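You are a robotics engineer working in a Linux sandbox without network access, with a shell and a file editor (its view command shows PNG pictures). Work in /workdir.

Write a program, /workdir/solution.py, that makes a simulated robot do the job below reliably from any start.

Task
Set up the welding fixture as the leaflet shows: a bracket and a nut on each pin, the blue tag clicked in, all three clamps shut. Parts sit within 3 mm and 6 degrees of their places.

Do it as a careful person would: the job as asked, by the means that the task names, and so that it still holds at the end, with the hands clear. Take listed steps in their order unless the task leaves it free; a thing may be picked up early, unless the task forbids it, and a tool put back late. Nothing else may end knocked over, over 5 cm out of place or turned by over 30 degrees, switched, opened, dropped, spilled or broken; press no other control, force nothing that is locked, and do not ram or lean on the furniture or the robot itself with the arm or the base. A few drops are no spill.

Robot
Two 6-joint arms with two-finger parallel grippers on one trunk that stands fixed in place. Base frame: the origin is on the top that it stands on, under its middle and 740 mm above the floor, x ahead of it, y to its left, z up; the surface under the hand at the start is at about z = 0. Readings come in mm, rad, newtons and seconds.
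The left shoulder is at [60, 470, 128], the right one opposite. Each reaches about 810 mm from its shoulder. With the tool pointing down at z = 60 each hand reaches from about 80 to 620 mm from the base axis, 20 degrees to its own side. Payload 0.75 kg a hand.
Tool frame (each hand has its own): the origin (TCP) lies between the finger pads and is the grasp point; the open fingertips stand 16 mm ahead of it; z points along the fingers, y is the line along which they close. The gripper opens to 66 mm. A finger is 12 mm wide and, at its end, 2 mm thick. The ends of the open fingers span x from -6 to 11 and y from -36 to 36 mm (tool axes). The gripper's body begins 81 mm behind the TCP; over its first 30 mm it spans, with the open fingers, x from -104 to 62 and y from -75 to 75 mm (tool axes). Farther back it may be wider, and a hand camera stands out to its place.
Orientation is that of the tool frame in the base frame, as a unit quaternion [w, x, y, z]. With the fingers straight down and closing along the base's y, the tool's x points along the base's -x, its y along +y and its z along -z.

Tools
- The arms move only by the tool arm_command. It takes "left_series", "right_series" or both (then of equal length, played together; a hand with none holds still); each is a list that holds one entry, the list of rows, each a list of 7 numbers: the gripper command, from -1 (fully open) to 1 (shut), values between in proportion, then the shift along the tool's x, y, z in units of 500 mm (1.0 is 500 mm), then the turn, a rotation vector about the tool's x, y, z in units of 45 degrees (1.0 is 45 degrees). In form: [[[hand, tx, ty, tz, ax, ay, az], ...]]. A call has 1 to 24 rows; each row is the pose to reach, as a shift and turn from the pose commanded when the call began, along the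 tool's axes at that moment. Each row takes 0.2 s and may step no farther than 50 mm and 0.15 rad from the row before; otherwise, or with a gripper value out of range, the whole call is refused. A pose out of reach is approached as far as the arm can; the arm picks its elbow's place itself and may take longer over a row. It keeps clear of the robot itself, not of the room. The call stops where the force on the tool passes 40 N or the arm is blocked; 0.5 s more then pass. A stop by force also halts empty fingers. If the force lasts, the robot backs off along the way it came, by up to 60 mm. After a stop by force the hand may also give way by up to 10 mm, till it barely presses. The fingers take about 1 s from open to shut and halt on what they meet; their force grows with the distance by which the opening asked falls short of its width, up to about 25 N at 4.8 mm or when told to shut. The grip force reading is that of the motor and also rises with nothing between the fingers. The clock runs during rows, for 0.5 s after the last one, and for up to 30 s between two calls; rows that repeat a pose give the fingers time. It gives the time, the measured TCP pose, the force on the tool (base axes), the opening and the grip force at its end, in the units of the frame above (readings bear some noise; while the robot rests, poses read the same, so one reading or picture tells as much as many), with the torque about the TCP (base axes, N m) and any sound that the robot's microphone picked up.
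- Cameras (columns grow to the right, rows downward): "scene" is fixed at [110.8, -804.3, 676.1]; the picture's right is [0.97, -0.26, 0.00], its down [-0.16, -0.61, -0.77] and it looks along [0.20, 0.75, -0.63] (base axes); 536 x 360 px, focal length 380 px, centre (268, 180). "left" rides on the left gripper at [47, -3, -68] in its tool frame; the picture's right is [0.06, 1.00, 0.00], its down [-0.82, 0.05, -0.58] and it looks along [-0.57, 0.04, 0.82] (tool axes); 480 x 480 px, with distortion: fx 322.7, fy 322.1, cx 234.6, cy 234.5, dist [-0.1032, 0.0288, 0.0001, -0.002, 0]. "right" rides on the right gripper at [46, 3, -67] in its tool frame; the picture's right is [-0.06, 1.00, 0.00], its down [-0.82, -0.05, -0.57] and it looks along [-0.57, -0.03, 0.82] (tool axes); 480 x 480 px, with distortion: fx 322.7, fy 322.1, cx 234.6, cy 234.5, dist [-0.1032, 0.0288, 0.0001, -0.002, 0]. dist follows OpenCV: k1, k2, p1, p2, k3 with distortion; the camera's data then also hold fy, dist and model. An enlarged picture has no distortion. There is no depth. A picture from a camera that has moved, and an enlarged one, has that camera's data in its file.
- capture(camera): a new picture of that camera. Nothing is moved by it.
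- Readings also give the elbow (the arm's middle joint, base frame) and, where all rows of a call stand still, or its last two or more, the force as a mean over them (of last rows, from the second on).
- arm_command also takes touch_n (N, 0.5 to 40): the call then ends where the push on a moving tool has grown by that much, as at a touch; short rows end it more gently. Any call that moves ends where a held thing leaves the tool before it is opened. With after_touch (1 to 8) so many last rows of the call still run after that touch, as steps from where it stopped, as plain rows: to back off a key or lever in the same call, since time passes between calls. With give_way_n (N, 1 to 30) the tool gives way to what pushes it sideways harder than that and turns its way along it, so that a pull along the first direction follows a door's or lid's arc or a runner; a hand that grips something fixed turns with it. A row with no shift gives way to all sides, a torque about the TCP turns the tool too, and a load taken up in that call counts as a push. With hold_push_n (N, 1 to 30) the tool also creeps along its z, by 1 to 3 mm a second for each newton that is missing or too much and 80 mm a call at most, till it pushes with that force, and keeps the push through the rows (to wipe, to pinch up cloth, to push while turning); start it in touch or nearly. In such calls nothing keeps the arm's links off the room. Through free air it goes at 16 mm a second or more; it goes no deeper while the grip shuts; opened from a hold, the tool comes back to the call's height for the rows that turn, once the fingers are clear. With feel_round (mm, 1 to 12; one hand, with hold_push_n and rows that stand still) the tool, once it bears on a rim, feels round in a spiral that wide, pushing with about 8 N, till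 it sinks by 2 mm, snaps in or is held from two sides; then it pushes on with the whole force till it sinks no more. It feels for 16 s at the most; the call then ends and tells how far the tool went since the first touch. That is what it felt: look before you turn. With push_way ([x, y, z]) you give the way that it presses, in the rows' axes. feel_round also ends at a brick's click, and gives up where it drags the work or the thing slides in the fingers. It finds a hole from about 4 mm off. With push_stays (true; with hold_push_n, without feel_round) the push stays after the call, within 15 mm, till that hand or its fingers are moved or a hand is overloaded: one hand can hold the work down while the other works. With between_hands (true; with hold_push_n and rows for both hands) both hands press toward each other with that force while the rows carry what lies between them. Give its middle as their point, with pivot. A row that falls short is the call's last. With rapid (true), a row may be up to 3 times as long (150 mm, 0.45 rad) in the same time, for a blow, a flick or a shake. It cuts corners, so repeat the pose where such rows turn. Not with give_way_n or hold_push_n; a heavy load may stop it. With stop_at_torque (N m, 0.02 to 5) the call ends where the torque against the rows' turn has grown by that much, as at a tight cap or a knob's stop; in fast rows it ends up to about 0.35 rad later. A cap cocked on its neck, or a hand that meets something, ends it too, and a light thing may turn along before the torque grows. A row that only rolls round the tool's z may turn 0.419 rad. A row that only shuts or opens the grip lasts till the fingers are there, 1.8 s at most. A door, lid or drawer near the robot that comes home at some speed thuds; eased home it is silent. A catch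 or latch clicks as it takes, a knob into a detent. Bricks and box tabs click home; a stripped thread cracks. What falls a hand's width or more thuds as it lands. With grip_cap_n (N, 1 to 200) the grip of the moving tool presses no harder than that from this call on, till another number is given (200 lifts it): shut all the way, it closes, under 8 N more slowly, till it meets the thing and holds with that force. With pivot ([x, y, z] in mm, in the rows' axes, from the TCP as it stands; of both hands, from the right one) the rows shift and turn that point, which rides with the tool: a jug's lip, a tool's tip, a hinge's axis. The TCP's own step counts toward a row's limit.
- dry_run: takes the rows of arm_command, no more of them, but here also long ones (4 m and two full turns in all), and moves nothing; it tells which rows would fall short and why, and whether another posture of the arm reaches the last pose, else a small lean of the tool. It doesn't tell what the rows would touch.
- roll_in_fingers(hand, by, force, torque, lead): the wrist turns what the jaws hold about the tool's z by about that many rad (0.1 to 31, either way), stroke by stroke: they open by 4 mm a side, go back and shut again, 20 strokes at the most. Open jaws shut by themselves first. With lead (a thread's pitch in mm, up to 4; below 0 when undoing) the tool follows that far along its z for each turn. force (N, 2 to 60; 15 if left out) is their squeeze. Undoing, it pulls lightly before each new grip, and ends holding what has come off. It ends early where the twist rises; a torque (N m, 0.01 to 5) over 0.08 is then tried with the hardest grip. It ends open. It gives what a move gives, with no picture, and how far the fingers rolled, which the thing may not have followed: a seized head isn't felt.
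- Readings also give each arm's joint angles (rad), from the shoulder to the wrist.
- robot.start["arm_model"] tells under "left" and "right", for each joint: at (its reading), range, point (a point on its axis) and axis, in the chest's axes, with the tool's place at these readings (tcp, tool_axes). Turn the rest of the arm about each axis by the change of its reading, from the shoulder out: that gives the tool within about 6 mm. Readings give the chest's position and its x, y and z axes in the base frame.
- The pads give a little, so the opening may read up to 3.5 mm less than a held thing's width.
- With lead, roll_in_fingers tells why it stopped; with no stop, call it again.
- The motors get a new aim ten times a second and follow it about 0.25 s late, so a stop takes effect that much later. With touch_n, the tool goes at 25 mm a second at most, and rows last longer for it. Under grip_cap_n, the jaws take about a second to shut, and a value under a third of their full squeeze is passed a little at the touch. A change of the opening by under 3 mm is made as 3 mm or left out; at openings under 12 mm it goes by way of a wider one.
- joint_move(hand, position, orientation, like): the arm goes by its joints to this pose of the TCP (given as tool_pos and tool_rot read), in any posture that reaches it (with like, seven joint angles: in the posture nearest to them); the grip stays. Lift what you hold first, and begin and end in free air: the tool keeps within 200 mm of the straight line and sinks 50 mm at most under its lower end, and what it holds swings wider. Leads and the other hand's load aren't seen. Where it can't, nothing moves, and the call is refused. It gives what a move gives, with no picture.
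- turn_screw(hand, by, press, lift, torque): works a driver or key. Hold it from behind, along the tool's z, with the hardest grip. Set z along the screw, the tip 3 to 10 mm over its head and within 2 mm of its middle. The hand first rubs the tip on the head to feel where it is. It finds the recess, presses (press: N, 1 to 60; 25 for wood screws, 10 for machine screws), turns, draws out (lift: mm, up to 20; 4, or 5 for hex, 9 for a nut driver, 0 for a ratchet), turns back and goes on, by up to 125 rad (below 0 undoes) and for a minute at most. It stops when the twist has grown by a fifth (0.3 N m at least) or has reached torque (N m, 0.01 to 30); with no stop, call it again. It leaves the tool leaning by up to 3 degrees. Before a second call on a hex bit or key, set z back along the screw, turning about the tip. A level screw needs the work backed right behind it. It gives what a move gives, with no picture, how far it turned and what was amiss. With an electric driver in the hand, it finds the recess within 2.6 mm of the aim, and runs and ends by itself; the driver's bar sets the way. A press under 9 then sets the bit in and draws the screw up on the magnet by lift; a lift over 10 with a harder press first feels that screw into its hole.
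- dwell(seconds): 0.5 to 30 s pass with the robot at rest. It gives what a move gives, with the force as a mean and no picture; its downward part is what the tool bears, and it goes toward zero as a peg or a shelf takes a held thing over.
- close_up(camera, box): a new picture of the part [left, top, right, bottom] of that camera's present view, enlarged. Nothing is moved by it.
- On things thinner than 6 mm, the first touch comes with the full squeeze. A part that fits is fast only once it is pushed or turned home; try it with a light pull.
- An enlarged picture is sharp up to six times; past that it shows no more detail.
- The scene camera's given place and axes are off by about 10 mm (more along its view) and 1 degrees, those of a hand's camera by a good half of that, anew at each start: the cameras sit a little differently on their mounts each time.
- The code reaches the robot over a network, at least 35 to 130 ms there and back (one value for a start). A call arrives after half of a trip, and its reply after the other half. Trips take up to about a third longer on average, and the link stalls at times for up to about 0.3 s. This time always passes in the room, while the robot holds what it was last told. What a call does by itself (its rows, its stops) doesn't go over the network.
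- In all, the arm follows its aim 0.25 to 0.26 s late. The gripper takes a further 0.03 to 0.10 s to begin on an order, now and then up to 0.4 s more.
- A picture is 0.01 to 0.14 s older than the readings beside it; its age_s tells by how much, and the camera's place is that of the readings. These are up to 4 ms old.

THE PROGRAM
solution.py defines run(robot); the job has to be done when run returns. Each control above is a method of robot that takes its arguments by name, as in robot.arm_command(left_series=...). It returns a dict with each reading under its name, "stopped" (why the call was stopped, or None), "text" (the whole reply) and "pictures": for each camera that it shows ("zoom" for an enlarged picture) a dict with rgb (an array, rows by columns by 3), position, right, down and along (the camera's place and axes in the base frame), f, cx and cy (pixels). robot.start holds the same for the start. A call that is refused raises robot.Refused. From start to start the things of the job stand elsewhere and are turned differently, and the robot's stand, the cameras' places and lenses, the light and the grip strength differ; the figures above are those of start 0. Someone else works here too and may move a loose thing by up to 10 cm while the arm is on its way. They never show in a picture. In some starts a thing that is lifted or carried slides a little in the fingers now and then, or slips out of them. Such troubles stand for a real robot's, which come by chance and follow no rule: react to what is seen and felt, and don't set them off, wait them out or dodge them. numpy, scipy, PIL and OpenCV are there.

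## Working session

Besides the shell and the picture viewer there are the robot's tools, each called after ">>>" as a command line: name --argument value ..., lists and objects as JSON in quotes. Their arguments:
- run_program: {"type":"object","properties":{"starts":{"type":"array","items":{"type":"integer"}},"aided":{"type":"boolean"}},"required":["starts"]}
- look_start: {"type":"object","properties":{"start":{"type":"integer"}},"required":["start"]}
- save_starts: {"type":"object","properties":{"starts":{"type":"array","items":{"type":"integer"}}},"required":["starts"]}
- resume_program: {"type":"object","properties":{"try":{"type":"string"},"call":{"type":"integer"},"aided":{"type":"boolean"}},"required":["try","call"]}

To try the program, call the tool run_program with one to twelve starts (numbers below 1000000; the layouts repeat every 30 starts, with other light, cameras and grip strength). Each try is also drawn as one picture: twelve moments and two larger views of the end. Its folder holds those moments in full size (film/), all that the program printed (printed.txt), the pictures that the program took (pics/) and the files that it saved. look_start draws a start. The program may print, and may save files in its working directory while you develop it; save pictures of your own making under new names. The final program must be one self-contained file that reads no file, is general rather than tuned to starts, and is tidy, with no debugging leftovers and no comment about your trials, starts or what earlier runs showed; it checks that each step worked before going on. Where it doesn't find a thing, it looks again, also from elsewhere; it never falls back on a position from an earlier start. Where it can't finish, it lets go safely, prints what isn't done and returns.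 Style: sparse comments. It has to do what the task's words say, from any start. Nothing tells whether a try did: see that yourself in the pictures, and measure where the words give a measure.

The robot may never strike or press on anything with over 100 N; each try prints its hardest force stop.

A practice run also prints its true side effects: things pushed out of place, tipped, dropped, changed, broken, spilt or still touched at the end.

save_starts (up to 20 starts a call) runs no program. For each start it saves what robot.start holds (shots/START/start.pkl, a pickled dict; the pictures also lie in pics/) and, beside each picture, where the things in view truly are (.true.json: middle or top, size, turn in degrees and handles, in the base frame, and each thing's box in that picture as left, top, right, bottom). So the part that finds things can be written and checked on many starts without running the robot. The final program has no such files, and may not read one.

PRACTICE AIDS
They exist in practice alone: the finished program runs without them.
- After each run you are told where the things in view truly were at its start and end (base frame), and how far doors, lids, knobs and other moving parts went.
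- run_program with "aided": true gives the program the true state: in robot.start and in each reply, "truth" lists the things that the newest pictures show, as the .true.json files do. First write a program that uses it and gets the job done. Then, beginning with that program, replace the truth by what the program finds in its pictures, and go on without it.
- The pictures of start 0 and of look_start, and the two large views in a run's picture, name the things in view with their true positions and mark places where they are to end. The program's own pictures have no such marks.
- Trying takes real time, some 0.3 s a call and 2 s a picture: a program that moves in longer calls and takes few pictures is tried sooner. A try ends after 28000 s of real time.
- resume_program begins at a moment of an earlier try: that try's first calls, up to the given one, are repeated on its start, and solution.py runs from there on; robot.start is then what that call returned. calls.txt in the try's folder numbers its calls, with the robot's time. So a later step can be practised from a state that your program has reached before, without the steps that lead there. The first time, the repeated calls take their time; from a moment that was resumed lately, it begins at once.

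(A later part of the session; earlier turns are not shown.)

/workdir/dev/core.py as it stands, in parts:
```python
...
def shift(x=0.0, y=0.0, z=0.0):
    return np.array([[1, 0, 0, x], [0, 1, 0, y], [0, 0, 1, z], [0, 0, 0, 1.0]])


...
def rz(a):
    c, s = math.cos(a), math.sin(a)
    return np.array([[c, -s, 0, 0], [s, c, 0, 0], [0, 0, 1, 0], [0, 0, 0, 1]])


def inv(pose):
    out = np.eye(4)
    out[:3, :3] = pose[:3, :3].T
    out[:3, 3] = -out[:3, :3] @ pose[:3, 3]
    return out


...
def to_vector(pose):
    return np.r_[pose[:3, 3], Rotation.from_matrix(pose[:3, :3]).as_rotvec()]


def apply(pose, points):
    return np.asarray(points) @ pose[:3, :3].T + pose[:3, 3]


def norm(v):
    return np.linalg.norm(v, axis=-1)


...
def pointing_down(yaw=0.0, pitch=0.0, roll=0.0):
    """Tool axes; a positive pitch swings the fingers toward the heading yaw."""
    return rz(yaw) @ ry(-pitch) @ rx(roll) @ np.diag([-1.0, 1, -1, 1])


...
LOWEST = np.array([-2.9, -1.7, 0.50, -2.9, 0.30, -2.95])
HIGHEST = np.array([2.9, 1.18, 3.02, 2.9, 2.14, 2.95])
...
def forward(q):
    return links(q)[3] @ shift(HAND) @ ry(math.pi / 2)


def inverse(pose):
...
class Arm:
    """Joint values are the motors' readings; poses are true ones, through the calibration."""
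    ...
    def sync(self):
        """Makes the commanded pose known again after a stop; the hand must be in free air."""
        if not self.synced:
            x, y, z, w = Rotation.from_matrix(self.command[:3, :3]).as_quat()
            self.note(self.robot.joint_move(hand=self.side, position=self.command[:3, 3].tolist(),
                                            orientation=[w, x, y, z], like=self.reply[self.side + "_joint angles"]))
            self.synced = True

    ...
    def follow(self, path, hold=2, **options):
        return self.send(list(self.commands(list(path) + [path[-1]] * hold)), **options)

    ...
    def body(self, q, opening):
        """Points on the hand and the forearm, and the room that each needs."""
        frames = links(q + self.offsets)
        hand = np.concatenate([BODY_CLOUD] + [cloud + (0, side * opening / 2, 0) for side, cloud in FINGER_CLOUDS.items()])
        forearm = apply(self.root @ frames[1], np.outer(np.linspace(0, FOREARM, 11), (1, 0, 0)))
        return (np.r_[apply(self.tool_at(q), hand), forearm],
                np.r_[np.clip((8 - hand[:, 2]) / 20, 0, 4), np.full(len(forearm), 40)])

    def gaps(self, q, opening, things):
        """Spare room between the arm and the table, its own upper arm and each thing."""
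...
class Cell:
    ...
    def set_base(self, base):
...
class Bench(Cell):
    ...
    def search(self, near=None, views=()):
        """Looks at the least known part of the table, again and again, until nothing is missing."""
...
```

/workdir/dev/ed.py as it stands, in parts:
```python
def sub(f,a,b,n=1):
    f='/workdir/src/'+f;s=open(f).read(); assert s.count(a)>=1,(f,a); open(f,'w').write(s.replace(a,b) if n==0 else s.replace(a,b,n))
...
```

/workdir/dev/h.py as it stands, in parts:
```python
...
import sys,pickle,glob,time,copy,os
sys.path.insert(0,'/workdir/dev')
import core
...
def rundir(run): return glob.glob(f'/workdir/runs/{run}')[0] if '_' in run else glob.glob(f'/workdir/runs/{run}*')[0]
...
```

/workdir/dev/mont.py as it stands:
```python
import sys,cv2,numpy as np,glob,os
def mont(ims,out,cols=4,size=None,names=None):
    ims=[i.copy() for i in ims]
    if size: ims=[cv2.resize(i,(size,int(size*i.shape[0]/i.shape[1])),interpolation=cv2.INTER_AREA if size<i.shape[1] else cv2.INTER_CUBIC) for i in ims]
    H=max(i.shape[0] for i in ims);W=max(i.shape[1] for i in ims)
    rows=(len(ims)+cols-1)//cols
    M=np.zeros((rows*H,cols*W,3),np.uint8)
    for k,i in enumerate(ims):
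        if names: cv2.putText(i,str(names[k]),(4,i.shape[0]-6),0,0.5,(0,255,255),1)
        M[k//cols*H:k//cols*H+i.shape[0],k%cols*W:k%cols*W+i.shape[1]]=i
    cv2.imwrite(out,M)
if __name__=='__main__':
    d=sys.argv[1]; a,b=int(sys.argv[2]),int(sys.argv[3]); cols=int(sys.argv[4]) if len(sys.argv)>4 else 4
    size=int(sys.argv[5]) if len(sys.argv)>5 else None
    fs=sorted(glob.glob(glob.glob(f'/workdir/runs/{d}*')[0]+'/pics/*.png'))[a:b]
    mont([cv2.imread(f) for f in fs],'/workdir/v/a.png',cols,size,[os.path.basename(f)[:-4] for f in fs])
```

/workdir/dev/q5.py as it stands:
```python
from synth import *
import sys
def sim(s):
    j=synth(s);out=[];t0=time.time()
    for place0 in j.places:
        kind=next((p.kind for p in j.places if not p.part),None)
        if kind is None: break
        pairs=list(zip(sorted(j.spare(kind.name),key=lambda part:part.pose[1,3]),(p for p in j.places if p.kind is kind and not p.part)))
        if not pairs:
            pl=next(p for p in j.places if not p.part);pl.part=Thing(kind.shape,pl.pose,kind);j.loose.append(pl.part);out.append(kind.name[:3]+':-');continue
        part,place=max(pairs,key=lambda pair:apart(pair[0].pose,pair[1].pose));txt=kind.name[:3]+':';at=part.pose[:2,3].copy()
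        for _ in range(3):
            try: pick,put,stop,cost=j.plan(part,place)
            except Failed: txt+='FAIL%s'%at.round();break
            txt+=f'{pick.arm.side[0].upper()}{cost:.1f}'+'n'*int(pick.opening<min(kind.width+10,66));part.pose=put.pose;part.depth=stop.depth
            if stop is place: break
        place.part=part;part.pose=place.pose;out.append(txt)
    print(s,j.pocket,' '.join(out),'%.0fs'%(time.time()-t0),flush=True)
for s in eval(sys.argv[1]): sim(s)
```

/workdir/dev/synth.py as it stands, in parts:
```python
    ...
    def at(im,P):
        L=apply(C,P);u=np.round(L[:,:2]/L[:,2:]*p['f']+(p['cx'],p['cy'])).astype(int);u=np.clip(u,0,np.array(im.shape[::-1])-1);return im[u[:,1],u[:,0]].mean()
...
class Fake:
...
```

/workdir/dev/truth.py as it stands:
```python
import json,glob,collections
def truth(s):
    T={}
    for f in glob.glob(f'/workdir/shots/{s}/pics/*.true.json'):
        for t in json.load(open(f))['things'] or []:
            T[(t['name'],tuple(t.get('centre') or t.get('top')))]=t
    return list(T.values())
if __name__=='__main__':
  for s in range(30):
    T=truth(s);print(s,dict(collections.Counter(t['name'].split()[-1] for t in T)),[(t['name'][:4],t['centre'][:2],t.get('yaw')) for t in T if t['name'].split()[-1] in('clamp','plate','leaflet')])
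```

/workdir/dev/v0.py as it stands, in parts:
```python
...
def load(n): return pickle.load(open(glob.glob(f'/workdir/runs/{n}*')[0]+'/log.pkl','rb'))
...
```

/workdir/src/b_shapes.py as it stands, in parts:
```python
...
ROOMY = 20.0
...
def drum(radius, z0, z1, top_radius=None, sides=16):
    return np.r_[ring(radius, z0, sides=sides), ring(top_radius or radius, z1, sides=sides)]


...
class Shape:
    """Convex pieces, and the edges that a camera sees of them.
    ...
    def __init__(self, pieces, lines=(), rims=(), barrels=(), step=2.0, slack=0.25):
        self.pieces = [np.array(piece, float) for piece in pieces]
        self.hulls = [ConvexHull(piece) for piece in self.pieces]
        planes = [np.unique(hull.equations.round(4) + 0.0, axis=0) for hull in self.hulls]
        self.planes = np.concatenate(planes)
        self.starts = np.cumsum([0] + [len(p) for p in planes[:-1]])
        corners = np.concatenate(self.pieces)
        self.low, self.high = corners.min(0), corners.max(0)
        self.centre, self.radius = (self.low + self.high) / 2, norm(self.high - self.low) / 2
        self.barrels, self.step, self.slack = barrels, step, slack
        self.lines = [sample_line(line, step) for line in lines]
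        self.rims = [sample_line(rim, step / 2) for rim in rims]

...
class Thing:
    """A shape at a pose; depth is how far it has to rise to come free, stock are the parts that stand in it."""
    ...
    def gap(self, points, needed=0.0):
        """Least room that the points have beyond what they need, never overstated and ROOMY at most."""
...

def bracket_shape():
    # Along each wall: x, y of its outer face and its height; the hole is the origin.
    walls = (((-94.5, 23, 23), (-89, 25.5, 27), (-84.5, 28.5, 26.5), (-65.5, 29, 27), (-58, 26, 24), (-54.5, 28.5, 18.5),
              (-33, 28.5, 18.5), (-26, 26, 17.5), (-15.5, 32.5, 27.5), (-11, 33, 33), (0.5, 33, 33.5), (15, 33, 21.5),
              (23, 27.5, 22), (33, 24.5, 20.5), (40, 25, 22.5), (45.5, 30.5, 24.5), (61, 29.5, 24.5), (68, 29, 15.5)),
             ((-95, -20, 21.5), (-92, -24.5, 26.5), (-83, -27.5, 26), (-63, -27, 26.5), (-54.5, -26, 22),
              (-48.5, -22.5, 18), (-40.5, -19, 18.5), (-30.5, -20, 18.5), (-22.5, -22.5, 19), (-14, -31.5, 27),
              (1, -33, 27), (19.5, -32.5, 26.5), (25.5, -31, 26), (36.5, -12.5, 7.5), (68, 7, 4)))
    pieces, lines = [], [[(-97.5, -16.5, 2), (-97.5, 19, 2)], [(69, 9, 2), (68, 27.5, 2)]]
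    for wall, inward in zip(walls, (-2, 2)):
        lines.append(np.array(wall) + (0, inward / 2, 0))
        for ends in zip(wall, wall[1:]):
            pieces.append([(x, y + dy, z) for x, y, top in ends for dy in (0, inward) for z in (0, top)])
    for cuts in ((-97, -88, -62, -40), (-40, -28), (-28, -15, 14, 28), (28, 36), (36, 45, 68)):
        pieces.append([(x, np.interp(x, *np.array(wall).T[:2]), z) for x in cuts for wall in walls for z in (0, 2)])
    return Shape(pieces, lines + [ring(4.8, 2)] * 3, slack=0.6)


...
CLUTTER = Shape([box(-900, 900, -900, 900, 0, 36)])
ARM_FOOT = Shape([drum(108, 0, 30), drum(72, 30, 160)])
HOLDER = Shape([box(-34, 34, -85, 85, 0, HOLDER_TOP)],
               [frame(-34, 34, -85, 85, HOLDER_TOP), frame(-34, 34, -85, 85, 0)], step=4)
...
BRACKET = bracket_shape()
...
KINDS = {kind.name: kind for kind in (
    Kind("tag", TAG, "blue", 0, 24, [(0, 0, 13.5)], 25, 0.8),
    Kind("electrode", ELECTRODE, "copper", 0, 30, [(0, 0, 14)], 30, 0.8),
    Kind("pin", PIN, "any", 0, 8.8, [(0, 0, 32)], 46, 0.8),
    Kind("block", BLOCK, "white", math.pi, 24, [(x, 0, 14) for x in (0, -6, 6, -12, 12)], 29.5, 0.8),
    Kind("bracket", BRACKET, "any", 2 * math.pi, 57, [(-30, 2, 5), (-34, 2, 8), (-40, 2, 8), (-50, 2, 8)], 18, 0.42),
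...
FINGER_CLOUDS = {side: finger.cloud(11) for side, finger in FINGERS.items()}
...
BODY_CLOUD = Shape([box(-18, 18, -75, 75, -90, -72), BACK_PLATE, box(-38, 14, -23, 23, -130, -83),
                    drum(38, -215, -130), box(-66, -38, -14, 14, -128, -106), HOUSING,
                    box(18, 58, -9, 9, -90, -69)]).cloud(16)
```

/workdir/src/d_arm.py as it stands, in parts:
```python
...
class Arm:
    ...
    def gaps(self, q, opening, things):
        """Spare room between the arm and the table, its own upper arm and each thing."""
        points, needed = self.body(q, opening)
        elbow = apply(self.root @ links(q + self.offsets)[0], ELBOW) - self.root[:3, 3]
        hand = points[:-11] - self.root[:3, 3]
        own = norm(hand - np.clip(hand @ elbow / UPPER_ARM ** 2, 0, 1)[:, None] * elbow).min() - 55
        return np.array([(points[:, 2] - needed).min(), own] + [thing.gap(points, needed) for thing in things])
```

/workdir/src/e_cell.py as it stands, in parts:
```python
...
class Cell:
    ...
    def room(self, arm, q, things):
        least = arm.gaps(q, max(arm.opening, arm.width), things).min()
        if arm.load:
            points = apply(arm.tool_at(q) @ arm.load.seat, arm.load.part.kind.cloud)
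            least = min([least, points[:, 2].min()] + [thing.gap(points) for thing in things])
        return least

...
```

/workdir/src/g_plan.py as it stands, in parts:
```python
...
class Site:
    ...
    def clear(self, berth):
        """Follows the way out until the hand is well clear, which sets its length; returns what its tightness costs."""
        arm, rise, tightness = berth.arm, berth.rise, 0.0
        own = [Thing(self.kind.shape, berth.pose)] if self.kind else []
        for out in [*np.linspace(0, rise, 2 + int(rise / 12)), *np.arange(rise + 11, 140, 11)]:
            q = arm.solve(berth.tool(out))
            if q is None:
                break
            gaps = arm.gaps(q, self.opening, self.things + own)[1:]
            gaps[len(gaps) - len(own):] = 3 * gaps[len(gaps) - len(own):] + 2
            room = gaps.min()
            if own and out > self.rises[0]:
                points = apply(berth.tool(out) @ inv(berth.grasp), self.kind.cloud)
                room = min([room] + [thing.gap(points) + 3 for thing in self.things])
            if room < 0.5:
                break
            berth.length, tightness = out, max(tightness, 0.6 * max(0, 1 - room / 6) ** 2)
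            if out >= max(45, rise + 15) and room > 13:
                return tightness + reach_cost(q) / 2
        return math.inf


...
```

```bash
cd /workdir; cat > solution.py <<'E'
import sys; sys.path.insert(0,'/workdir/dev')
from h import *
import re
def run(robot):
    out=[]
    def test(a,poses,tag):
        q=inverse(inv(a.shoulder)@poses[0])
        if q is None or not ((q>LOWEST)&(q<HIGHEST)).all(): return
        mid=[a.shoulder@forward(a.q+(q-a.q)*f) for f in (.33,.66)]
        rows=[[-1,*(to_vector(inv(a.command)@p)/np.repeat([500,math.pi/4],3)).tolist()] for p in mid+poses]
        try:
            r=robot.dry_run(**{a.side+'_series':[rows]});out.append((a.side,tag,poses,r['text']))
        except robot.Refused as e: out.append((a.side,tag,poses,'refused '+str(e)))
    arms=[Arm(robot,s) for s in('left','right')]
    for a in arms:
        a.sync()
        q=inverse(shift(300,0,150)@pointing_down());a.follow(np.linspace(a.q,q,20));print(a.reply['stopped'])
    for a in arms:
        for phi in ((-0.85,-1.6,0.3) if a.side=='left' else (0.85,)):
          for z in ((15,60,120) if phi==-.85 else (15,)):
           for pitch in ((-.3,0,.3) if phi==-.85 and z==15 else (0,)):
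            for yaw in np.arange(-5,6)*math.pi/6:
                test(a,[shift(60,470*a.sign)@rz(phi)@shift(r,0,z)@pointing_down(yaw,pitch) for r in np.arange(236,105,-6)],('foot',phi,z,pitch,yaw))
        for phi in ((0.,0.8,1.57) if a.side=='left' else (-.8,)):
          for z in (15,120):
            for yaw in np.arange(-5,6)*math.pi/6:
                test(a,[rz(phi)@shift(r,0,z)@pointing_down(yaw-phi-1.4*a.sign) for r in np.arange(200,25,-8)],('mast',phi,z,0,yaw))
    pickle.dump(out,open('dry.pkl','wb'));print(len(out))
E
```

```text
(no output)
```

>>> run_program --starts '[6]'

```text
start 6: the program ran to its end; ended at 22 s after 178 calls; force stops 0; side effects: none; picture: runs/033_start6/film.png
truly, at the start (base frame, mm): copper electrode middle [417.0, -314.0, 15.0], turned -112.0 degrees; white rest block middle [517.0, -199.0, 21.0], turned -20.0 degrees; bracket blank middle [185.0, 345.0, 17.0], turned 12.0 degrees; weld nut middle [193.0, -165.0, 24.0], turned -98.0 degrees; copper electrode middle [277.0, -473.0, 15.0], turned -159.0 degrees; black locating pin middle [248.0, -209.0, 31.0], turned -98.0 degrees; white rest block middle [47.0, -173.0, 21.0], turned -82.0 degrees; bracket blank middle [388.0, 481.0, 17.0], turned -135.0 degrees; weld nut middle [253.0, -173.0, 24.0], turned -98.0 degrees; copper electrode middle [324.0, -351.0, 15.0], turned 28.0 degrees; black locating pin middle [307.0, -217.0, 31.0], turned -98.0 degrees; white rest block middle [405.0, -220.0, 21.0], turned 117.0 degrees; bracket blank middle [444.0, 205.0, 17.0], turned 84.0 degrees; weld nut middle [312.0, -182.0, 24.0], turned -98.0 degrees; blue data tag middle [407.0, -150.0, 13.0], turned 83.0 degrees; middle red clamp middle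 [404.0, 50.0, 79.0], turned to 90.0 degrees (shut 0.0, open 90.0)
truly, at the end (base frame, mm): copper electrode middle [417.0, -314.0, 15.0], turned -112.0 degrees; white rest block middle [517.0, -199.0, 21.0], turned -20.0 degrees; bracket blank middle [185.0, 345.0, 17.0], turned 12.0 degrees; weld nut middle [193.0, -165.0, 24.0], turned -98.0 degrees; copper electrode middle [277.0, -473.0, 15.0], turned -159.0 degrees; black locating pin middle [248.0, -209.0, 31.0], turned -98.0 degrees; white rest block middle [47.0, -173.0, 21.0], turned -82.0 degrees; bracket blank middle [388.0, 481.0, 17.0], turned -135.0 degrees; weld nut middle [253.0, -173.0, 24.0], turned -98.0 degrees; copper electrode middle [324.0, -351.0, 15.0], turned 28.0 degrees; black locating pin middle [307.0, -217.0, 31.0], turned -98.0 degrees; white rest block middle [405.0, -220.0, 21.0], turned 117.0 degrees; bracket blank middle [444.0, 205.0, 17.0], turned 84.0 degrees; weld nut middle [312.0, -182.0, 24.0], turned -98.0 degrees; blue data tag middle [407.0, -150.0, 13.0], turned 83.0 degrees; left red clamp middle [404.0, 150.0, 79.0], turned to 90.0 degrees (shut 0.0, open 90.0)
truly, parts that move: middle red clamp turns from 0 (shut) to 90 (open) degrees: 90 at the start, 90 to 90 on the way, 90 at the end; left red clamp turns from 0 (shut) to 90 (open) degrees: 90 at the start, 90 to 90 on the way, 90 at the end
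None
None
174
```

```bash
cd /workdir/dev; cat > q7.py <<'E'
from synth import *
import re
out=pickle.load(open(rundir('033')+'/dry.pkl','rb'))
j=Job(Fake(6));j.set_base(np.eye(4))
for side,tag,poses,text in out:
    a=j.arms[side=='left']
    m=re.search(r'\(row (\d+): ([^;]*); short by ([\d.]+)',text)
    if not m: print(side[0],tag[0],np.array(tag[1:]),text[:80]);continue
    k=int(m[1])-3
    if k<0: print(side[0],tag[0],np.array(tag[1:]),'early',m[2]);continue
    p=poses[k];q=inverse(inv(a.shoulder)@p)
    c=a.shoulder[:2,3] if tag[0]=='foot' else np.zeros(2)
    pts,need=a.body(q,66);r=norm(pts[:-11,:2]-c);i=r.argmin()
    print(side[0],tag[0],np.array(tag[1:]),'r',round(norm(p[:2,3]-c)),m[2][:30],m[3],'nearest',round(r[i]),'z',round(pts[i,2]),'tool',apply(inv(p),pts[i]).round(),'gaps',a.gaps(q,66,[j.feet[side=='left'],j.mast])[1:].round())
E
python3 q7.py
```

```text
l foot [-0.85 15.   -0.3  -2.62] r 236 joint 6 at its end (1 is at th 18.0 nearest 115 z 94 tool [-110.  -23. -117.] gaps [65. 20. 20.]
l foot [-0.85 15.   -0.3  -2.09] r 194 the arm would meet the robot's 7.0 nearest 106 z 103 tool [-19. -75. -98.] gaps [53. 18. 20.]
l foot [-0.85 15.   -0.3  -1.57] r 170 the arm would meet the robot's 7.0 nearest 95 z 89 tool [ 18. -75. -72.] gaps [42. 11. 20.]
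l foot [-0.85 15.   -0.3  -1.05] r 158 the arm would meet the robot's 9.0 nearest 104 z 89 tool [ 18. -75. -72.] gaps [54.  5. 20.]
l foot [-0.85 15.   -0.3  -0.52] r 128 the arm would meet the robot's 6.0 nearest 94 z 98 tool [ 58.  -9. -69.] gaps [43. -7. 20.]
l foot [-0.85 15.   -0.3   0.  ] r 116 the arm would meet the robot's 7.0 nearest 81 z 98 tool [ 58.   0. -69.] gaps [31.  1. 20.]
l foot [-0.85 15.   -0.3   0.52] r 140 the arm would meet the robot's 8.0 nearest 106 z 98 tool [ 58.   9. -69.] gaps [55.  5. 20.]
l foot [-0.85 15.   -0.3   1.05] r 164 the arm would meet the robot's 9.0 nearest 109 z 89 tool [ 18.  75. -72.] gaps [60.  9. 20.]
l foot [-0.85 15.   -0.3   1.57] r 182 the arm would meet the robot's 7.0 nearest 107 z 89 tool [ 18.  75. -72.] gaps [53. 18. 20.]
l foot [-0.85 15.   -0.3   2.09] r 194 the arm would meet the robot's 6.0 nearest 106 z 103 tool [-19.  75. -98.] gaps [53. 18. 20.]
l foot [-0.85 15.   -0.3   2.62] r 224 the arm would meet the robot's 5.0 nearest 104 z 94 tool [-110.   23. -117.] gaps [55. 20. 20.]
l foot [-0.85 15.    0.   -2.62] r 236 joint 6 at its end (1 is at th 14.0 nearest 134 z 132 tool [-110.  -23. -117.] gaps [78. 20. 20.]
l foot [-0.85 15.    0.   -2.09] r 176 the arm would meet the robot's 5.0 nearest 104 z 113 tool [-19. -75. -98.] gaps [50. 13. 20.]
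l foot [-0.85 15.    0.   -1.57] r 170 the arm would meet the robot's 7.0 nearest 95 z 87 tool [  0. -75. -72.] gaps [41. 10. 20.]
l foot [-0.85 15.    0.   -1.05] r 176 the arm would meet the robot's 4.0 nearest 104 z 113 tool [ 19. -75. -98.] gaps [50. 13. 20.]
l foot [-0.85 15.    0.   -0.52] r 146 the arm would meet the robot's 7.0 nearest 94 z 105 tool [ 58.  -9. -90.] gaps [41.  2. 20.]
l foot [-0.85 15.    0.    0.  ] r 134 the arm would meet the robot's 4.0 nearest 76 z 84 tool [ 58.   0. -69.] gaps [24.  0. 20.]
l foot [-0.85 15.    0.    0.52] r 158 the arm would meet the robot's 7.0 nearest 105 z 105 tool [ 58.   9. -90.] gaps [53. 12. 20.]
l foot [-0.85 15.    0.    1.05] r 176 the arm would meet the robot's 6.0 nearest 104 z 113 tool [ 19.  75. -98.] gaps [50. 11. 20.]
l foot [-0.85 15.    0.    1.57] r 170 the arm would meet the robot's 7.0 nearest 95 z 87 tool [  0.  75. -72.] gaps [41. 10. 20.]
l foot [-0.85 15.    0.    2.09] r 170 the arm would meet the robot's 9.0 nearest 98 z 113 tool [-19.  75. -98.] gaps [44. 10. 20.]
l foot [-0.85 15.    0.    2.62] r 146 the arm would meet the robot's 6.0 nearest 53 z 132 tool [-110.   23. -117.] gaps [ -2. -22.  20.]
l foot [-0.85 15.    0.3  -2.62] r 236 joint 6 at its end (1 is at th 12.0 nearest 164 z 159 tool [-110.  -23. -117.] gaps [95. 20. 20.]
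l foot [-0.85 15.    0.3  -2.09] r 164 the arm would meet the robot's 8.0 nearest 109 z 89 tool [-18. -75. -72.] gaps [60. 10. 20.]
l foot [-0.85 15.    0.3  -1.57] r 182 the arm would meet the robot's 6.0 nearest 107 z 89 tool [-18. -75. -72.] gaps [53. 19. 20.]
l foot [-0.85 15.    0.3  -1.05] r 194 the arm would meet the robot's 4.0 nearest 106 z 103 tool [ 19. -75. -98.] gaps [53. 18. 20.]
l foot [-0.85 15.    0.3  -0.52] r 188 the arm would meet the robot's 4.0 nearest 100 z 212 tool [  27.  -27. -215.] gaps [60. 20. 20.]
l foot [-0.85 15.    0.3   0.  ] r 194 the arm would meet the robot's 8.0 nearest 94 z 209 tool [  38.   -0. -215.] gaps [55. 20. 20.]
l foot [-0.85 15.    0.3   0.52] r 176 the arm would meet the robot's 4.0 nearest 88 z 212 tool [  27.   27. -215.] gaps [50. 14. 20.]
l foot [-0.85 15.    0.3   1.05] r 194 the arm would meet the robot's 6.0 nearest 106 z 103 tool [ 19.  75. -98.] gaps [53. 18. 20.]
l foot [-0.85 15.    0.3   1.57] r 170 the arm would meet the robot's 7.0 nearest 95 z 89 tool [-18.  75. -72.] gaps [42. 10. 20.]
l foot [-0.85 15.    0.3   2.09] r 158 the arm would meet the robot's 8.0 nearest 104 z 89 tool [-18.  75. -72.] gaps [54.  6. 20.]
l foot [-0.85 15.    0.3   2.62] r 128 the arm would meet the robot's 4.0 nearest 58 z 159 tool [-110.   23. -117.] gaps [  4. -16.  20.]
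l foot [-0.85 60.    0.   -2.62] r 236 joint 6 at its end (1 is at th 13.0 nearest 134 z 177 tool [-110.  -23. -117.] gaps [80. 20. 20.]
l foot [-0.85 60.    0.   -2.09] r 164 the arm would meet the robot's 5.0 nearest 92 z 158 tool [-19. -75. -98.] gaps [38. 17. 20.]
l foot [-0.85 60.    0.   -1.57] r 164 the arm would meet the robot's 5.0 nearest 89 z 132 tool [  0. -75. -72.] gaps [34. 13. 20.]
l foot [-0.85 60.    0.   -1.05] r 158 the arm would meet the robot's 7.0 nearest 86 z 158 tool [ 19. -75. -98.] gaps [32. 11. 20.]
l foot [-0.85 60.    0.   -0.52] r 134 the arm would meet the robot's 5.0 nearest 82 z 150 tool [ 58.  -9. -90.] gaps [27.  7. 20.]
l foot [-0.85 60.    0.    0.  ] r 122 the arm would meet the robot's 6.0 nearest 64 z 129 tool [ 58.   0. -69.] gaps [  9. -11.  20.]
l foot [-0.85 60.    0.    0.52] r 146 the arm would meet the robot's 5.0 nearest 94 z 150 tool [ 58.   9. -90.] gaps [39. 18. 20.]
l foot [-0.85 60.    0.    1.05] r 164 the arm would meet the robot's 5.0 nearest 92 z 158 tool [ 19.  75. -98.] gaps [38. 17. 20.]
l foot [-0.85 60.    0.    1.57] r 164 the arm would meet the robot's 4.0 nearest 89 z 132 tool [  0.  75. -72.] gaps [34. 13. 20.]
l foot [-0.85 60.    0.    2.09] r 158 the arm would meet the robot's 8.0 nearest 86 z 158 tool [-19.  75. -98.] gaps [32. 11. 20.]
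l foot [-0.85 60.    0.    2.62] r 134 the arm would meet the robot's 5.0 nearest 44 z 177 tool [-110.   23. -117.] gaps [ -2. -13.  20.]
l foot [ -0.85 120.     0.    -2.62] r 236 joint 6 at its end (1 is at th 11.0 nearest 134 z 237 tool [-110.  -23. -117.] gaps [92. 20. 20.]
l foot [ -0.85 120.     0.    -2.09] every row is in reach
l foot [ -0.85 120.     0.    -1.57] every row is in reach
l foot [ -0.85 120.     0.    -1.05] every row is in reach
l foot [ -0.85 120.     0.    -0.52] every row is in reach
l foot [ -0.85 120.     0.     0.  ] every row is in reach
l foot [ -0.85 120.     0.     0.52] every row is in reach
l foot [ -0.85 120.     0.     1.05] every row is in reach
l foot [ -0.85 120.     0.     1.57] every row is in reach
l foot [ -0.85 120.     0.     2.09] every row is in reach
l foot [ -0.85 120.     0.     2.62] every row is in reach
l foot [-1.6  15.    0.   -2.62] r 236 joint 6 at its end (1 is at th 19.0 nearest 134 z 132 tool [-110.  -23. -117.] gaps [78. 20. 20.]
l foot [-1.6  15.    0.   -2.09] r 236 joint 6 at its end (1 is at th 35.0 nearest 163 z 113 tool [-19. -75. -98.] gaps [109.  20.  20.]
l foot [-1.6  15.    0.   -1.57] r 236 joint 6 at its end (1 is at th 49.0 nearest 161 z 87 tool [  0. -75. -72.] gaps [107.  20.  20.]
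l foot [-1.6  15.    0.   -1.05] r 176 the arm would meet the robot's 6.0 nearest 104 z 113 tool [ 19. -75. -98.] gaps [50. 13. 20.]
l foot [-1.6  15.    0.   -0.52] r 158 the arm would meet the robot's 4.0 nearest 105 z 105 tool [ 58.  -9. -90.] gaps [53. 11. 20.]
l foot [-1.6 15.   0.   0. ] r 158 the arm would meet the robot's 6.0 nearest 100 z 84 tool [ 58.  -0. -69.] gaps [48. 20. 20.]
l foot [-1.6  15.    0.    0.52] r 152 the arm would meet the robot's 8.0 nearest 100 z 105 tool [ 58.   9. -90.] gaps [47.  8. 20.]
l foot [-1.6  15.    0.    1.05] r 170 the arm would meet the robot's 4.0 nearest 98 z 113 tool [ 19.  75. -98.] gaps [44.  9. 20.]
l foot [-1.6  15.    0.    1.57] r 182 the arm would meet the robot's 4.0 nearest 107 z 87 tool [  0.  75. -72.] gaps [53. 20. 20.]
l foot [-1.6  15.    0.    2.09] r 176 the arm would meet the robot's 7.0 nearest 104 z 113 tool [-19.  75. -98.] gaps [50. 13. 20.]
l foot [-1.6  15.    0.    2.62] r 158 the arm would meet the robot's 4.0 nearest 62 z 132 tool [-110.   23. -117.] gaps [  7. -13.  20.]
l foot [ 0.3  15.    0.   -2.62] r 158 the arm would meet the robot's 8.0 nearest 62 z 132 tool [-110.  -23. -117.] gaps [  7. -13.  20.]
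l foot [ 0.3  15.    0.   -2.09] r 176 the arm would meet the robot's 6.0 nearest 104 z 113 tool [-19. -75. -98.] gaps [50. 13. 20.]
l foot [ 0.3  15.    0.   -1.57] r 170 the arm would meet the robot's 8.0 nearest 95 z 87 tool [  0. -75. -72.] gaps [41. 10. 20.]
l foot [ 0.3  15.    0.   -1.05] r 176 the arm would meet the robot's 5.0 nearest 104 z 113 tool [ 19. -75. -98.] gaps [50. 13. 20.]
l foot [ 0.3  15.    0.   -0.52] r 146 the arm would meet the robot's 7.0 nearest 94 z 105 tool [ 58.  -9. -90.] gaps [41.  2. 20.]
l foot [ 0.3 15.   0.   0. ] r 158 the arm would meet the robot's 6.0 nearest 100 z 84 tool [ 58.  -0. -69.] gaps [48. 20. 20.]
l foot [ 0.3  15.    0.    0.52] r 158 the arm would meet the robot's 8.0 nearest 105 z 105 tool [ 58.   9. -90.] gaps [53. 12. 20.]
l foot [ 0.3  15.    0.    1.05] r 176 the arm would meet the robot's 6.0 nearest 104 z 113 tool [ 19.  75. -98.] gaps [50. 12. 20.]
l foot [ 0.3  15.    0.    1.57] r 170 the arm would meet the robot's 7.0 nearest 95 z 87 tool [  0.  75. -72.] gaps [41. 10. 20.]
l foot [ 0.3  15.    0.    2.09] r 176 the arm would meet the robot's 4.0 nearest 104 z 113 tool [-19.  75. -98.] gaps [50. 13. 20.]
l foot [ 0.3  15.    0.    2.62] r 146 the arm would meet the robot's 7.0 nearest 53 z 132 tool [-110.   23. -117.] gaps [ -2. -22.  20.]
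l mast [ 0.   15.    0.   -2.62] r 200 joint 6 at its end (1 is at th 22.0 nearest 132 z 132 tool [-110.   23. -117.] gaps [204.  20.  20.]
l mast [ 0.   15.    0.   -2.09] r 200 joint 6 at its end (1 is at th 44.0 nearest 90 z 132 tool [-110.   23. -117.] gaps [205.  20.  20.]
l mast [ 0.   15.    0.   -1.57] r 120 the arm would meet the robot's 4.0 nearest 9 z 132 tool [-110.  -23. -117.] gaps [204.  20. -18.]
l mast [ 0.   15.    0.   -1.05] r 88 the arm would meet the robot's 8.0 nearest 33 z 148 tool [ -68.  -23. -133.] gaps [205.  20. -13.]
l mast [ 0.   15.    0.   -0.52] r 104 the arm would meet the robot's 10.0 nearest 28 z 113 tool [-19. -75. -98.] gaps [204.  20. -24.]
l mast [ 0. 15.  0.  0.] r 104 the arm would meet the robot's 7.0 nearest 27 z 105 tool [ 18. -75. -90.] gaps [204.  20. -26.]
l mast [ 0.   15.    0.    0.52] r 96 the arm would meet the robot's 8.0 nearest 39 z 60 tool [ 26. -58. -45.] gaps [205.  20. -13.]
l mast [ 0.   15.    0.    1.05] r 80 the arm would meet the robot's 8.0 nearest 25 z 84 tool [ 58.  -9. -69.] gaps [204.  20. -28.]
l mast [ 0.   15.    0.    1.57] r 80 the arm would meet the robot's 10.0 nearest 21 z 105 tool [ 58.   9. -90.] gaps [205.  20. -32.]
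l mast [ 0.   15.    0.    2.09] r 88 the arm would meet the robot's 6.0 nearest 42 z 60 tool [ 26.  58. -45.] gaps [205.  20. -11.]
l mast [ 0.   15.    0.    2.62] r 104 the arm would meet the robot's 8.0 nearest 28 z 113 tool [ 19.  75. -98.] gaps [204.  20. -24.]
l mast [  0.   120.     0.    -2.62] r 200 joint 6 at its end (1 is at th 20.0 nearest 132 z 237 tool [-110.   23. -117.] gaps [172.  20.  20.]
l mast [  0.   120.     0.    -2.09] r 200 joint 6 at its end (1 is at th 42.0 nearest 90 z 237 tool [-110.   23. -117.] gaps [204.  20.  20.]
l mast [  0.   120.     0.    -1.57] r 80 the arm would meet the robot's 8.0 nearest 9 z 217 tool [-84.  -6. -97.] gaps [205.  20. -22.]
l mast [  0.   120.     0.    -1.05] r 32 the arm would meet the robot's 4.0 nearest 3 z 203 tool [-26. -23. -83.] gaps [205.  20. -36.]
l mast [  0.   120.     0.    -0.52] r 56 the arm would meet the robot's 6.0 nearest 0 z 150 tool [-19. -53. -30.] gaps [205.  20. -30.]
l mast [  0. 120.   0.   0.] r 56 the arm would meet the robot's 7.0 nearest 3 z 210 tool [  9. -53. -90.] gaps [206.  20. -29.]
l mast [  0.   120.     0.     0.52] r 40 the arm would meet the robot's 11.0 nearest 2 z 172 tool [ 25. -33. -52.] gaps [205.  20. -29.]
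l mast [  0.   120.     0.     1.05] r 32 the arm would meet the robot's 11.0 nearest 2 z 210 tool [ 31.  -9. -90.] gaps [205.  20. -36.]
l mast [  0.   120.     0.     1.57] r 40 the arm would meet the robot's 5.0 nearest 3 z 210 tool [ 38.   9. -90.] gaps [206.  20. -29.]
l mast [  0.   120.     0.     2.09] r 32 the arm would meet the robot's 6.0 nearest 4 z 335 tool [  22.   23. -215.] gaps [200.  20. -36.]
l mast [  0.   120.     0.     2.62] r 56 the arm would meet the robot's 6.0 nearest 1 z 210 tool [ 18.  52. -90.] gaps [176.  20. -30.]
l mast [ 0.8  15.    0.   -2.62] r 200 joint 6 at its end (1 is at th 19.0 nearest 124 z 113 tool [ 19.  75. -98.] gaps [157.  20.  20.]
l mast [ 0.8  15.    0.   -2.09] r 200 joint 6 at its end (1 is at th 34.0 nearest 124 z 113 tool [-19.  75. -98.] gaps [186.  20.  20.]
l mast [ 0.8  15.    0.   -1.57] r 88 the arm would meet the robot's 4.0 nearest 29 z 146 tool [ -73.   23. -131.] gaps [205.  20. -14.]
l mast [ 0.8  15.    0.   -1.05] r 120 the arm would meet the robot's 7.0 nearest 10 z 132 tool [-110.   10. -117.] gaps [201.  20. -18.]
l mast [ 0.8  15.    0.   -0.52] r 88 the arm would meet the robot's 3.0 nearest 13 z 143 tool [ -80.  -23. -128.] gaps [204.  20. -19.]
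l mast [ 0.8 15.   0.   0. ] r 104 the arm would meet the robot's 4.0 nearest 43 z 113 tool [-19. -75. -98.] gaps [203.  20. -10.]
l mast [ 0.8  15.    0.    0.52] r 104 the arm would meet the robot's 7.0 nearest 28 z 105 tool [-11. -75. -90.] gaps [203.  20. -24.]
l mast [ 0.8  15.    0.    1.05] r 104 the arm would meet the robot's 9.0 nearest 31 z 113 tool [ 19. -75. -98.] gaps [203.  20. -22.]
l mast [ 0.8  15.    0.    1.57] r 80 the arm would meet the robot's 9.0 nearest 38 z 105 tool [ 28. -39. -90.] gaps [205.  20. -16.]
l mast [ 0.8  15.    0.    2.09] r 88 the arm would meet the robot's 5.0 nearest 30 z 105 tool [ 58.  -9. -90.] gaps [204.  20. -24.]
l mast [ 0.8  15.    0.    2.62] r 72 the arm would meet the robot's 9.0 nearest 22 z 105 tool [ 58.   9. -90.] gaps [198.  20. -32.]
l mast [  0.8  120.     0.    -2.62] r 200 joint 6 at its end (1 is at th 17.0 nearest 124 z 218 tool [ 19.  75. -98.] gaps [150.  20.  20.]
l mast [  0.8  120.     0.    -2.09] r 200 joint 6 at its end (1 is at th 31.0 nearest 124 z 218 tool [-19.  75. -98.] gaps [188.  20.  20.]
l mast [  0.8  120.     0.    -1.57] r 80 the arm would meet the robot's 5.0 nearest 24 z 226 tool [ -65.   23. -106.] gaps [205.  20.  -7.]
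l mast [  0.8  120.     0.    -1.05] r 96 the arm would meet the robot's 3.0 nearest 3 z 211 tool [-98.  10. -91.] gaps [204.  20. -29.]
l mast [  0.8  120.     0.    -0.52] r 32 the arm would meet the robot's 10.0 nearest 3 z 218 tool [-31. -10. -98.] gaps [205.  20. -36.]
l mast [  0.8 120.    0.    0. ] r 64 the arm would meet the robot's 4.0 nearest 13 z 165 tool [-25. -51. -45.] gaps [205.  20. -18.]
l mast [  0.8  120.     0.     0.52] r 64 the arm would meet the robot's 6.0 nearest 4 z 210 tool [ -7. -67. -90.] gaps [204.  20. -28.]
l mast [  0.8  120.     0.     1.05] r 56 the arm would meet the robot's 5.0 nearest 1 z 192 tool [ 24. -51. -72.] gaps [205.  20. -30.]
l mast [  0.8  120.     0.     1.57] r 48 the arm would meet the robot's 3.0 nearest 9 z 210 tool [ 31. -24. -90.] gaps [205.  20. -23.]
l mast [  0.8  120.     0.     2.09] r 40 the arm would meet the robot's 10.0 nearest 3 z 320 tool [  37.   -3. -200.] gaps [202.  20. -29.]
l mast [  0.8  120.     0.     2.62] r 40 the arm would meet the robot's 3.0 nearest 2 z 335 tool [  35.   15. -215.] gaps [178.  20. -29.]
l mast [ 1.57 15.    0.   -2.62] r 200 joint 6 at its end (1 is at th 36.0 nearest 145 z 113 tool [ 19.  75. -98.] gaps [145.  20.  20.]
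l mast [ 1.57 15.    0.   -2.09] r 200 joint 6 at its end (1 is at th 53.0 nearest 123 z 113 tool [ 19.  75. -98.] gaps [144.  20.  20.]
l mast [ 1.57 15.    0.   -1.57] r 104 the arm would meet the robot's 8.0 nearest 27 z 105 tool [-18.  75. -90.] gaps [198.  20. -26.]
l mast [ 1.57 15.    0.   -1.05] r 96 the arm would meet the robot's 9.0 nearest 40 z 60 tool [-25.  58. -45.] gaps [200.  20. -12.]
l mast [ 1.57 15.    0.   -0.52] r 128 the arm would meet the robot's 3.0 nearest 23 z 132 tool [-110.   23. -117.] gaps [191.  20. -18.]
l mast [ 1.57 15.    0.    0.  ] r 120 the arm would meet the robot's 11.0 nearest 9 z 132 tool [-110.  -23. -117.] gaps [193.  20. -18.]
l mast [ 1.57 15.    0.    0.52] r 88 the arm would meet the robot's 8.0 nearest 33 z 148 tool [ -68.  -23. -133.] gaps [201.  20. -13.]
l mast [ 1.57 15.    0.    1.05] r 104 the arm would meet the robot's 9.0 nearest 28 z 113 tool [-19. -75. -98.] gaps [198.  20. -24.]
l mast [ 1.57 15.    0.    1.57] r 104 the arm would meet the robot's 8.0 nearest 27 z 105 tool [ 18. -75. -90.] gaps [198.  20. -26.]
l mast [ 1.57 15.    0.    2.09] r 96 the arm would meet the robot's 8.0 nearest 39 z 60 tool [ 26. -58. -45.] gaps [198.  20. -13.]
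l mast [  1.57 120.     0.    -2.62] r 200 joint 6 at its end (1 is at th 34.0 nearest 145 z 218 tool [ 19.  75. -98.] gaps [150.  20.  20.]
l mast [  1.57 120.     0.    -2.09] r 200 joint 6 at its end (1 is at th 49.0 nearest 123 z 210 tool [ 19.  75. -90.] gaps [145.  20.  20.]
l mast [  1.57 120.     0.    -1.57] r 72 the arm would meet the robot's 10.0 nearest 4 z 218 tool [-11.  75. -98.] gaps [204.  20. -27.]
l mast [  1.57 120.     0.    -1.05] r 88 the arm would meet the robot's 10.0 nearest 33 z 165 tool [-25.  58. -45.] gaps [204.  20.   3.]
l mast [  1.57 120.     0.    -0.52] r 120 the arm would meet the robot's 6.0 nearest 19 z 237 tool [-110.   23. -117.] gaps [203.  20. -13.]
l mast [  1.57 120.     0.     0.  ] r 48 the arm would meet the robot's 9.0 nearest 6 z 248 tool [ -49.  -14. -128.] gaps [204.  20. -25.]
l mast [  1.57 120.     0.     0.52] r 80 the arm would meet the robot's 5.0 nearest 28 z 228 tool [ -60.  -23. -108.] gaps [204.  20.  -4.]
l mast [  1.57 120.     0.     1.05] r 80 the arm would meet the robot's 9.0 nearest 9 z 218 tool [-19. -75. -98.] gaps [205.  20. -23.]
l mast [  1.57 120.     0.     1.57] r 72 the arm would meet the robot's 10.0 nearest 4 z 207 tool [ 12. -75. -87.] gaps [204.  20. -27.]
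l mast [  1.57 120.     0.     2.09] r 64 the arm would meet the robot's 5.0 nearest 15 z 165 tool [ 26. -49. -45.] gaps [194.  20. -16.]
r foot [ 0.85 15.    0.   -2.62] r 146 the arm would meet the robot's 6.0 nearest 53 z 132 tool [-110.  -23. -117.] gaps [ -2. -22.  20.]
r foot [ 0.85 15.    0.   -2.09] r 176 the arm would meet the robot's 3.0 nearest 104 z 113 tool [-19. -75. -98.] gaps [50. 13. 20.]
r foot [ 0.85 15.    0.   -1.57] r 170 the arm would meet the robot's 7.0 nearest 95 z 87 tool [  0. -75. -72.] gaps [41. 10. 20.]
r foot [ 0.85 15.    0.   -1.05] r 176 the arm would meet the robot's 5.0 nearest 104 z 113 tool [ 19. -75. -98.] gaps [50. 11. 20.]
r foot [ 0.85 15.    0.   -0.52] r 158 the arm would meet the robot's 7.0 nearest 105 z 105 tool [ 58.  -9. -90.] gaps [53. 12. 20.]
r foot [ 0.85 15.    0.    0.  ] r 134 the arm would meet the robot's 5.0 nearest 76 z 84 tool [ 58.   0. -69.] gaps [24.  0. 20.]
r foot [ 0.85 15.    0.    0.52] r 146 the arm would meet the robot's 8.0 nearest 94 z 105 tool [ 58.   9. -90.] gaps [41.  2. 20.]
r foot [ 0.85 15.    0.    1.05] r 176 the arm would meet the robot's 3.0 nearest 104 z 113 tool [ 19.  75. -98.] gaps [50. 13. 20.]
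r foot [ 0.85 15.    0.    1.57] r 170 the arm would meet the robot's 8.0 nearest 95 z 87 tool [  0.  75. -72.] gaps [41. 10. 20.]
r foot [ 0.85 15.    0.    2.09] r 176 the arm would meet the robot's 6.0 nearest 104 z 113 tool [-19.  75. -98.] gaps [50. 13. 20.]
r foot [ 0.85 15.    0.    2.62] r 236 joint 6 at its end (1 is at th 14.0 nearest 134 z 132 tool [-110.   23. -117.] gaps [78. 20. 20.]
r mast [-0.8  15.    0.   -2.62] r 72 the arm would meet the robot's 9.0 nearest 22 z 105 tool [ 58.  -9. -90.] gaps [198.  20. -32.]
r mast [-0.8  15.    0.   -2.09] r 88 the arm would meet the robot's 5.0 nearest 30 z 105 tool [ 58.   9. -90.] gaps [204.  20. -24.]
r mast [-0.8  15.    0.   -1.57] r 80 the arm would meet the robot's 9.0 nearest 38 z 105 tool [ 27.  41. -90.] gaps [205.  20. -15.]
r mast [-0.8  15.    0.   -1.05] r 104 the arm would meet the robot's 8.0 nearest 31 z 113 tool [ 19.  75. -98.] gaps [203.  20. -22.]
r mast [-0.8  15.    0.   -0.52] r 104 the arm would meet the robot's 6.0 nearest 28 z 105 tool [-11.  75. -90.] gaps [203.  20. -24.]
r mast [-0.8 15.   0.   0. ] r 104 the arm would meet the robot's 4.0 nearest 43 z 113 tool [-19.  75. -98.] gaps [203.  20. -10.]
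r mast [-0.8  15.    0.    0.52] r 88 the arm would meet the robot's 5.0 nearest 13 z 143 tool [ -82.   23. -128.] gaps [204.  20. -19.]
r mast [-0.8  15.    0.    1.05] r 120 the arm would meet the robot's 6.0 nearest 10 z 132 tool [-110.  -10. -117.] gaps [201.  20. -18.]
r mast [-0.8  15.    0.    1.57] r 80 the arm would meet the robot's 10.0 nearest 24 z 121 tool [ -65.  -23. -106.] gaps [205.  20. -17.]
r mast [-0.8  15.    0.    2.09] r 200 joint 6 at its end (1 is at th 35.0 nearest 124 z 113 tool [-19. -75. -98.] gaps [186.  20.  20.]
r mast [-0.8  15.    0.    2.62] r 200 joint 6 at its end (1 is at th 19.0 nearest 124 z 113 tool [ 19. -75. -98.] gaps [157.  20.  20.]
r mast [ -0.8  120.     0.    -2.62] r 40 the arm would meet the robot's 3.0 nearest 2 z 335 tool [  35.  -15. -215.] gaps [178.  20. -29.]
r mast [ -0.8  120.     0.    -2.09] r 40 the arm would meet the robot's 10.0 nearest 3 z 335 tool [  37.    5. -215.] gaps [202.  20. -29.]
r mast [ -0.8  120.     0.    -1.57] r 48 the arm would meet the robot's 3.0 nearest 9 z 210 tool [ 31.  24. -90.] gaps [205.  20. -23.]
r mast [ -0.8  120.     0.    -1.05] r 56 the arm would meet the robot's 6.0 nearest 1 z 192 tool [ 24.  51. -72.] gaps [205.  20. -30.]
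r mast [ -0.8  120.     0.    -0.52] r 64 the arm would meet the robot's 6.0 nearest 4 z 210 tool [ -7.  60. -90.] gaps [204.  20. -28.]
r mast [ -0.8 120.    0.    0. ] r 56 the arm would meet the robot's 11.0 nearest 7 z 218 tool [-26.  46. -98.] gaps [205.  20. -24.]
r mast [ -0.8  120.     0.     0.52] r 32 the arm would meet the robot's 9.0 nearest 3 z 218 tool [-31.  10. -98.] gaps [205.  20. -36.]
r mast [ -0.8  120.     0.     1.05] r 96 the arm would meet the robot's 3.0 nearest 3 z 211 tool [-98. -10. -91.] gaps [204.  20. -29.]
r mast [ -0.8  120.     0.     1.57] r 80 the arm would meet the robot's 4.0 nearest 24 z 226 tool [ -65.  -23. -106.] gaps [205.  20.  -7.]
r mast [ -0.8  120.     0.     2.09] r 200 joint 6 at its end (1 is at th 31.0 nearest 124 z 218 tool [-19. -75. -98.] gaps [188.  20.  20.]
r mast [ -0.8  120.     0.     2.62] r 200 joint 6 at its end (1 is at th 18.0 nearest 124 z 218 tool [ 19. -75. -98.] gaps [150.  20.  20.]
```

```bash
cd /workdir/dev; export OMP_NUM_THREADS=1; cat > e1.py <<'E'
from ed import *
sub('b_shapes.py','''def bracket_shape():''','''def gaps(things, points, needed=0.0):
    """The gap of each thing; only points that are low enough, and things near those, are looked at."""
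    needed = np.broadcast_to(needed, len(points))
    order = np.argsort(points[:, 2] - needed)
    points, needed = points[order], needed[order]
    low = np.minimum.accumulate(points - needed[:, None]) - ROOMY
    high = np.maximum.accumulate(points + needed[:, None]) + ROOMY
    poses = np.reshape([thing.pose for thing in things], (-1, 4, 4))
    boxes = np.reshape([thing.shape.box for thing in things], (-1, 8, 3))
    boxes = boxes @ poses[:, :3, :3].transpose(0, 2, 1) + poses[:, None, :3, 3]
    counts = np.searchsorted(points[:, 2] - needed - ROOMY, boxes[:, :, 2].max(1))
    near = (counts > 0) & ((low[counts - 1] < boxes.max(1)) & (high[counts - 1] > boxes.min(1))).all(1)
    return np.array([thing.gap(points[:count], needed[:count]) if close else ROOMY
                     for thing, count, close in zip(things, counts, near)])


def bracket_shape():''')
sub('b_shapes.py','''        self.barrels, self.step''','''        self.box = np.array(list(itertools.product(*zip(self.low, self.high))))
        self.barrels, self.step''')
sub('b_shapes.py','ARM_FOOT = Shape([drum(108, 0, 30), drum(72, 30, 160)])','''ARM_FOOT = Shape([drum(108, 0, 30), drum(72, 30, 160)])
ARM_ZONE = Shape([drum(108, 0, 170), drum(108, 170, 215, 70)])''')
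sub('d_arm.py','''np.array([(points[:, 2] - needed).min(), own] + [thing.gap(points, needed) for thing in things])''','''np.r_[(points[:, 2] - needed).min(), own, gaps([Thing(ARM_ZONE, shift(*self.root[:2, 3]))] + things, points, needed)]''')
sub('e_cell.py','''min([least, points[:, 2].min()] + [thing.gap(points) for thing in things])''','''min(least, points[:, 2].min(), *gaps(things, points))''')
sub('g_plan.py','''min([room] + [thing.gap(points) + 3 for thing in self.things])''','''min(room, *gaps(self.things, points) + 3)''')
sub('g_plan.py','''            gaps = arm.gaps(q, self.opening, self.things + own)[1:]
            gaps[len(gaps) - len(own):] = 3 * gaps[len(gaps) - len(own):] + 2
            room = gaps.min()
''','''            rooms = arm.gaps(q, self.opening, self.things + own)[1:]
            if own:
                rooms[-1] = 3 * rooms[-1] + 2
            room = rooms.min()
''')
E
python3 e1.py; python3 build.py; python3 - <<'E'
from synth import *
print(len(BODY_CLOUD),[len(c) for c in FINGER_CLOUDS.values()],{k:len(v.cloud) for k,v in KINDS.items()},len(BRACKET.planes),len(BRACKET.pieces))
E
python3 -m cProfile -s tottime q5.py "[6]" | head -30
```

```text
810 [246, 246] {'tag': 98, 'electrode': 102, 'pin': 79, 'block': 230, 'bracket': 645, 'nut': 44, 'holder': 426, 'button': 98, 'handle': 98} 225 36
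6 (245, 50) tag:R0.0 ele:R0.8 ele:R0.1 ele:R0.1 pin:R1.0 pin:R0.3 pin:R0.3 blo:R2.2L0.9 blo:R1.0 blo:R1.0 bra:L0.6 bra:L1.6 bra:L1.6 nut:L1.5 nut:R0.6 nut:R0.6 11s
         6496243 function calls (6481583 primitive calls) in 11.227 seconds

   Ordered by: internal time

   ncalls  tottime  percall  cumtime  percall filename:lineno(function)
   265508    1.358    0.000    1.358    0.000 {method 'reduce' of 'numpy.ufunc' objects}
    15291    0.958    0.000    5.085    0.000 core.py:253(gaps)
    30961    0.804    0.000    2.657    0.000 core.py:225(gap)
   618829    0.752    0.000    0.752    0.000 {built-in method numpy.array}
    78563    0.491    0.000    0.506    0.000 core.py:59(apply)
    30582    0.463    0.000    0.463    0.000 {method 'accumulate' of 'numpy.ufunc' objects}
    26728    0.445    0.000    0.445    0.000 {method 'reduceat' of 'numpy.ufunc' objects}
    10933    0.413    0.000    7.757    0.001 core.py:859(gaps)
    32805    0.399    0.000    1.102    0.000 core.py:89(links)
    29960    0.329    0.000    0.750    0.000 core.py:100(inverse)
    32952    0.328    0.000    0.460    0.000 _index_tricks_impl.py:344(__getitem__)
    65278    0.284    0.000    0.446    0.000 core.py:42(inv)
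    10933    0.276    0.000    1.917    0.000 core.py:851(body)
    15327    0.214    0.000    0.214    0.000 {method 'argsort' of 'numpy.ndarray' objects}
    30603    0.205    0.000    0.248    0.000 fromnumeric.py:41(_wrapit)
    46252    0.197    0.000    0.321    0.000 _stride_tricks_impl.py:340(_broadcast_to)
    29956    0.161    0.000    1.155    0.000 core.py:756(solve)
   157737    0.138    0.000    0.439    0.000 core.py:32(ry)
    57966    0.133    0.000    0.133    0.000 _methods.py:98(_clip)
    15350    0.124    0.000    0.202    0.000 core.py:1179(tool)
    13226    0.121    0.000    0.175    0.000 function_base.py:26(linspace)
    65290    0.119    0.000    0.162    0.000 _twodim_base_impl.py:176(eye)
     2184    0.116    0.000    9.487    0.004 core.py:1236(clear)
    18970    0.112    0.000    0.885    0.000 core.py:1203(reachable)
```

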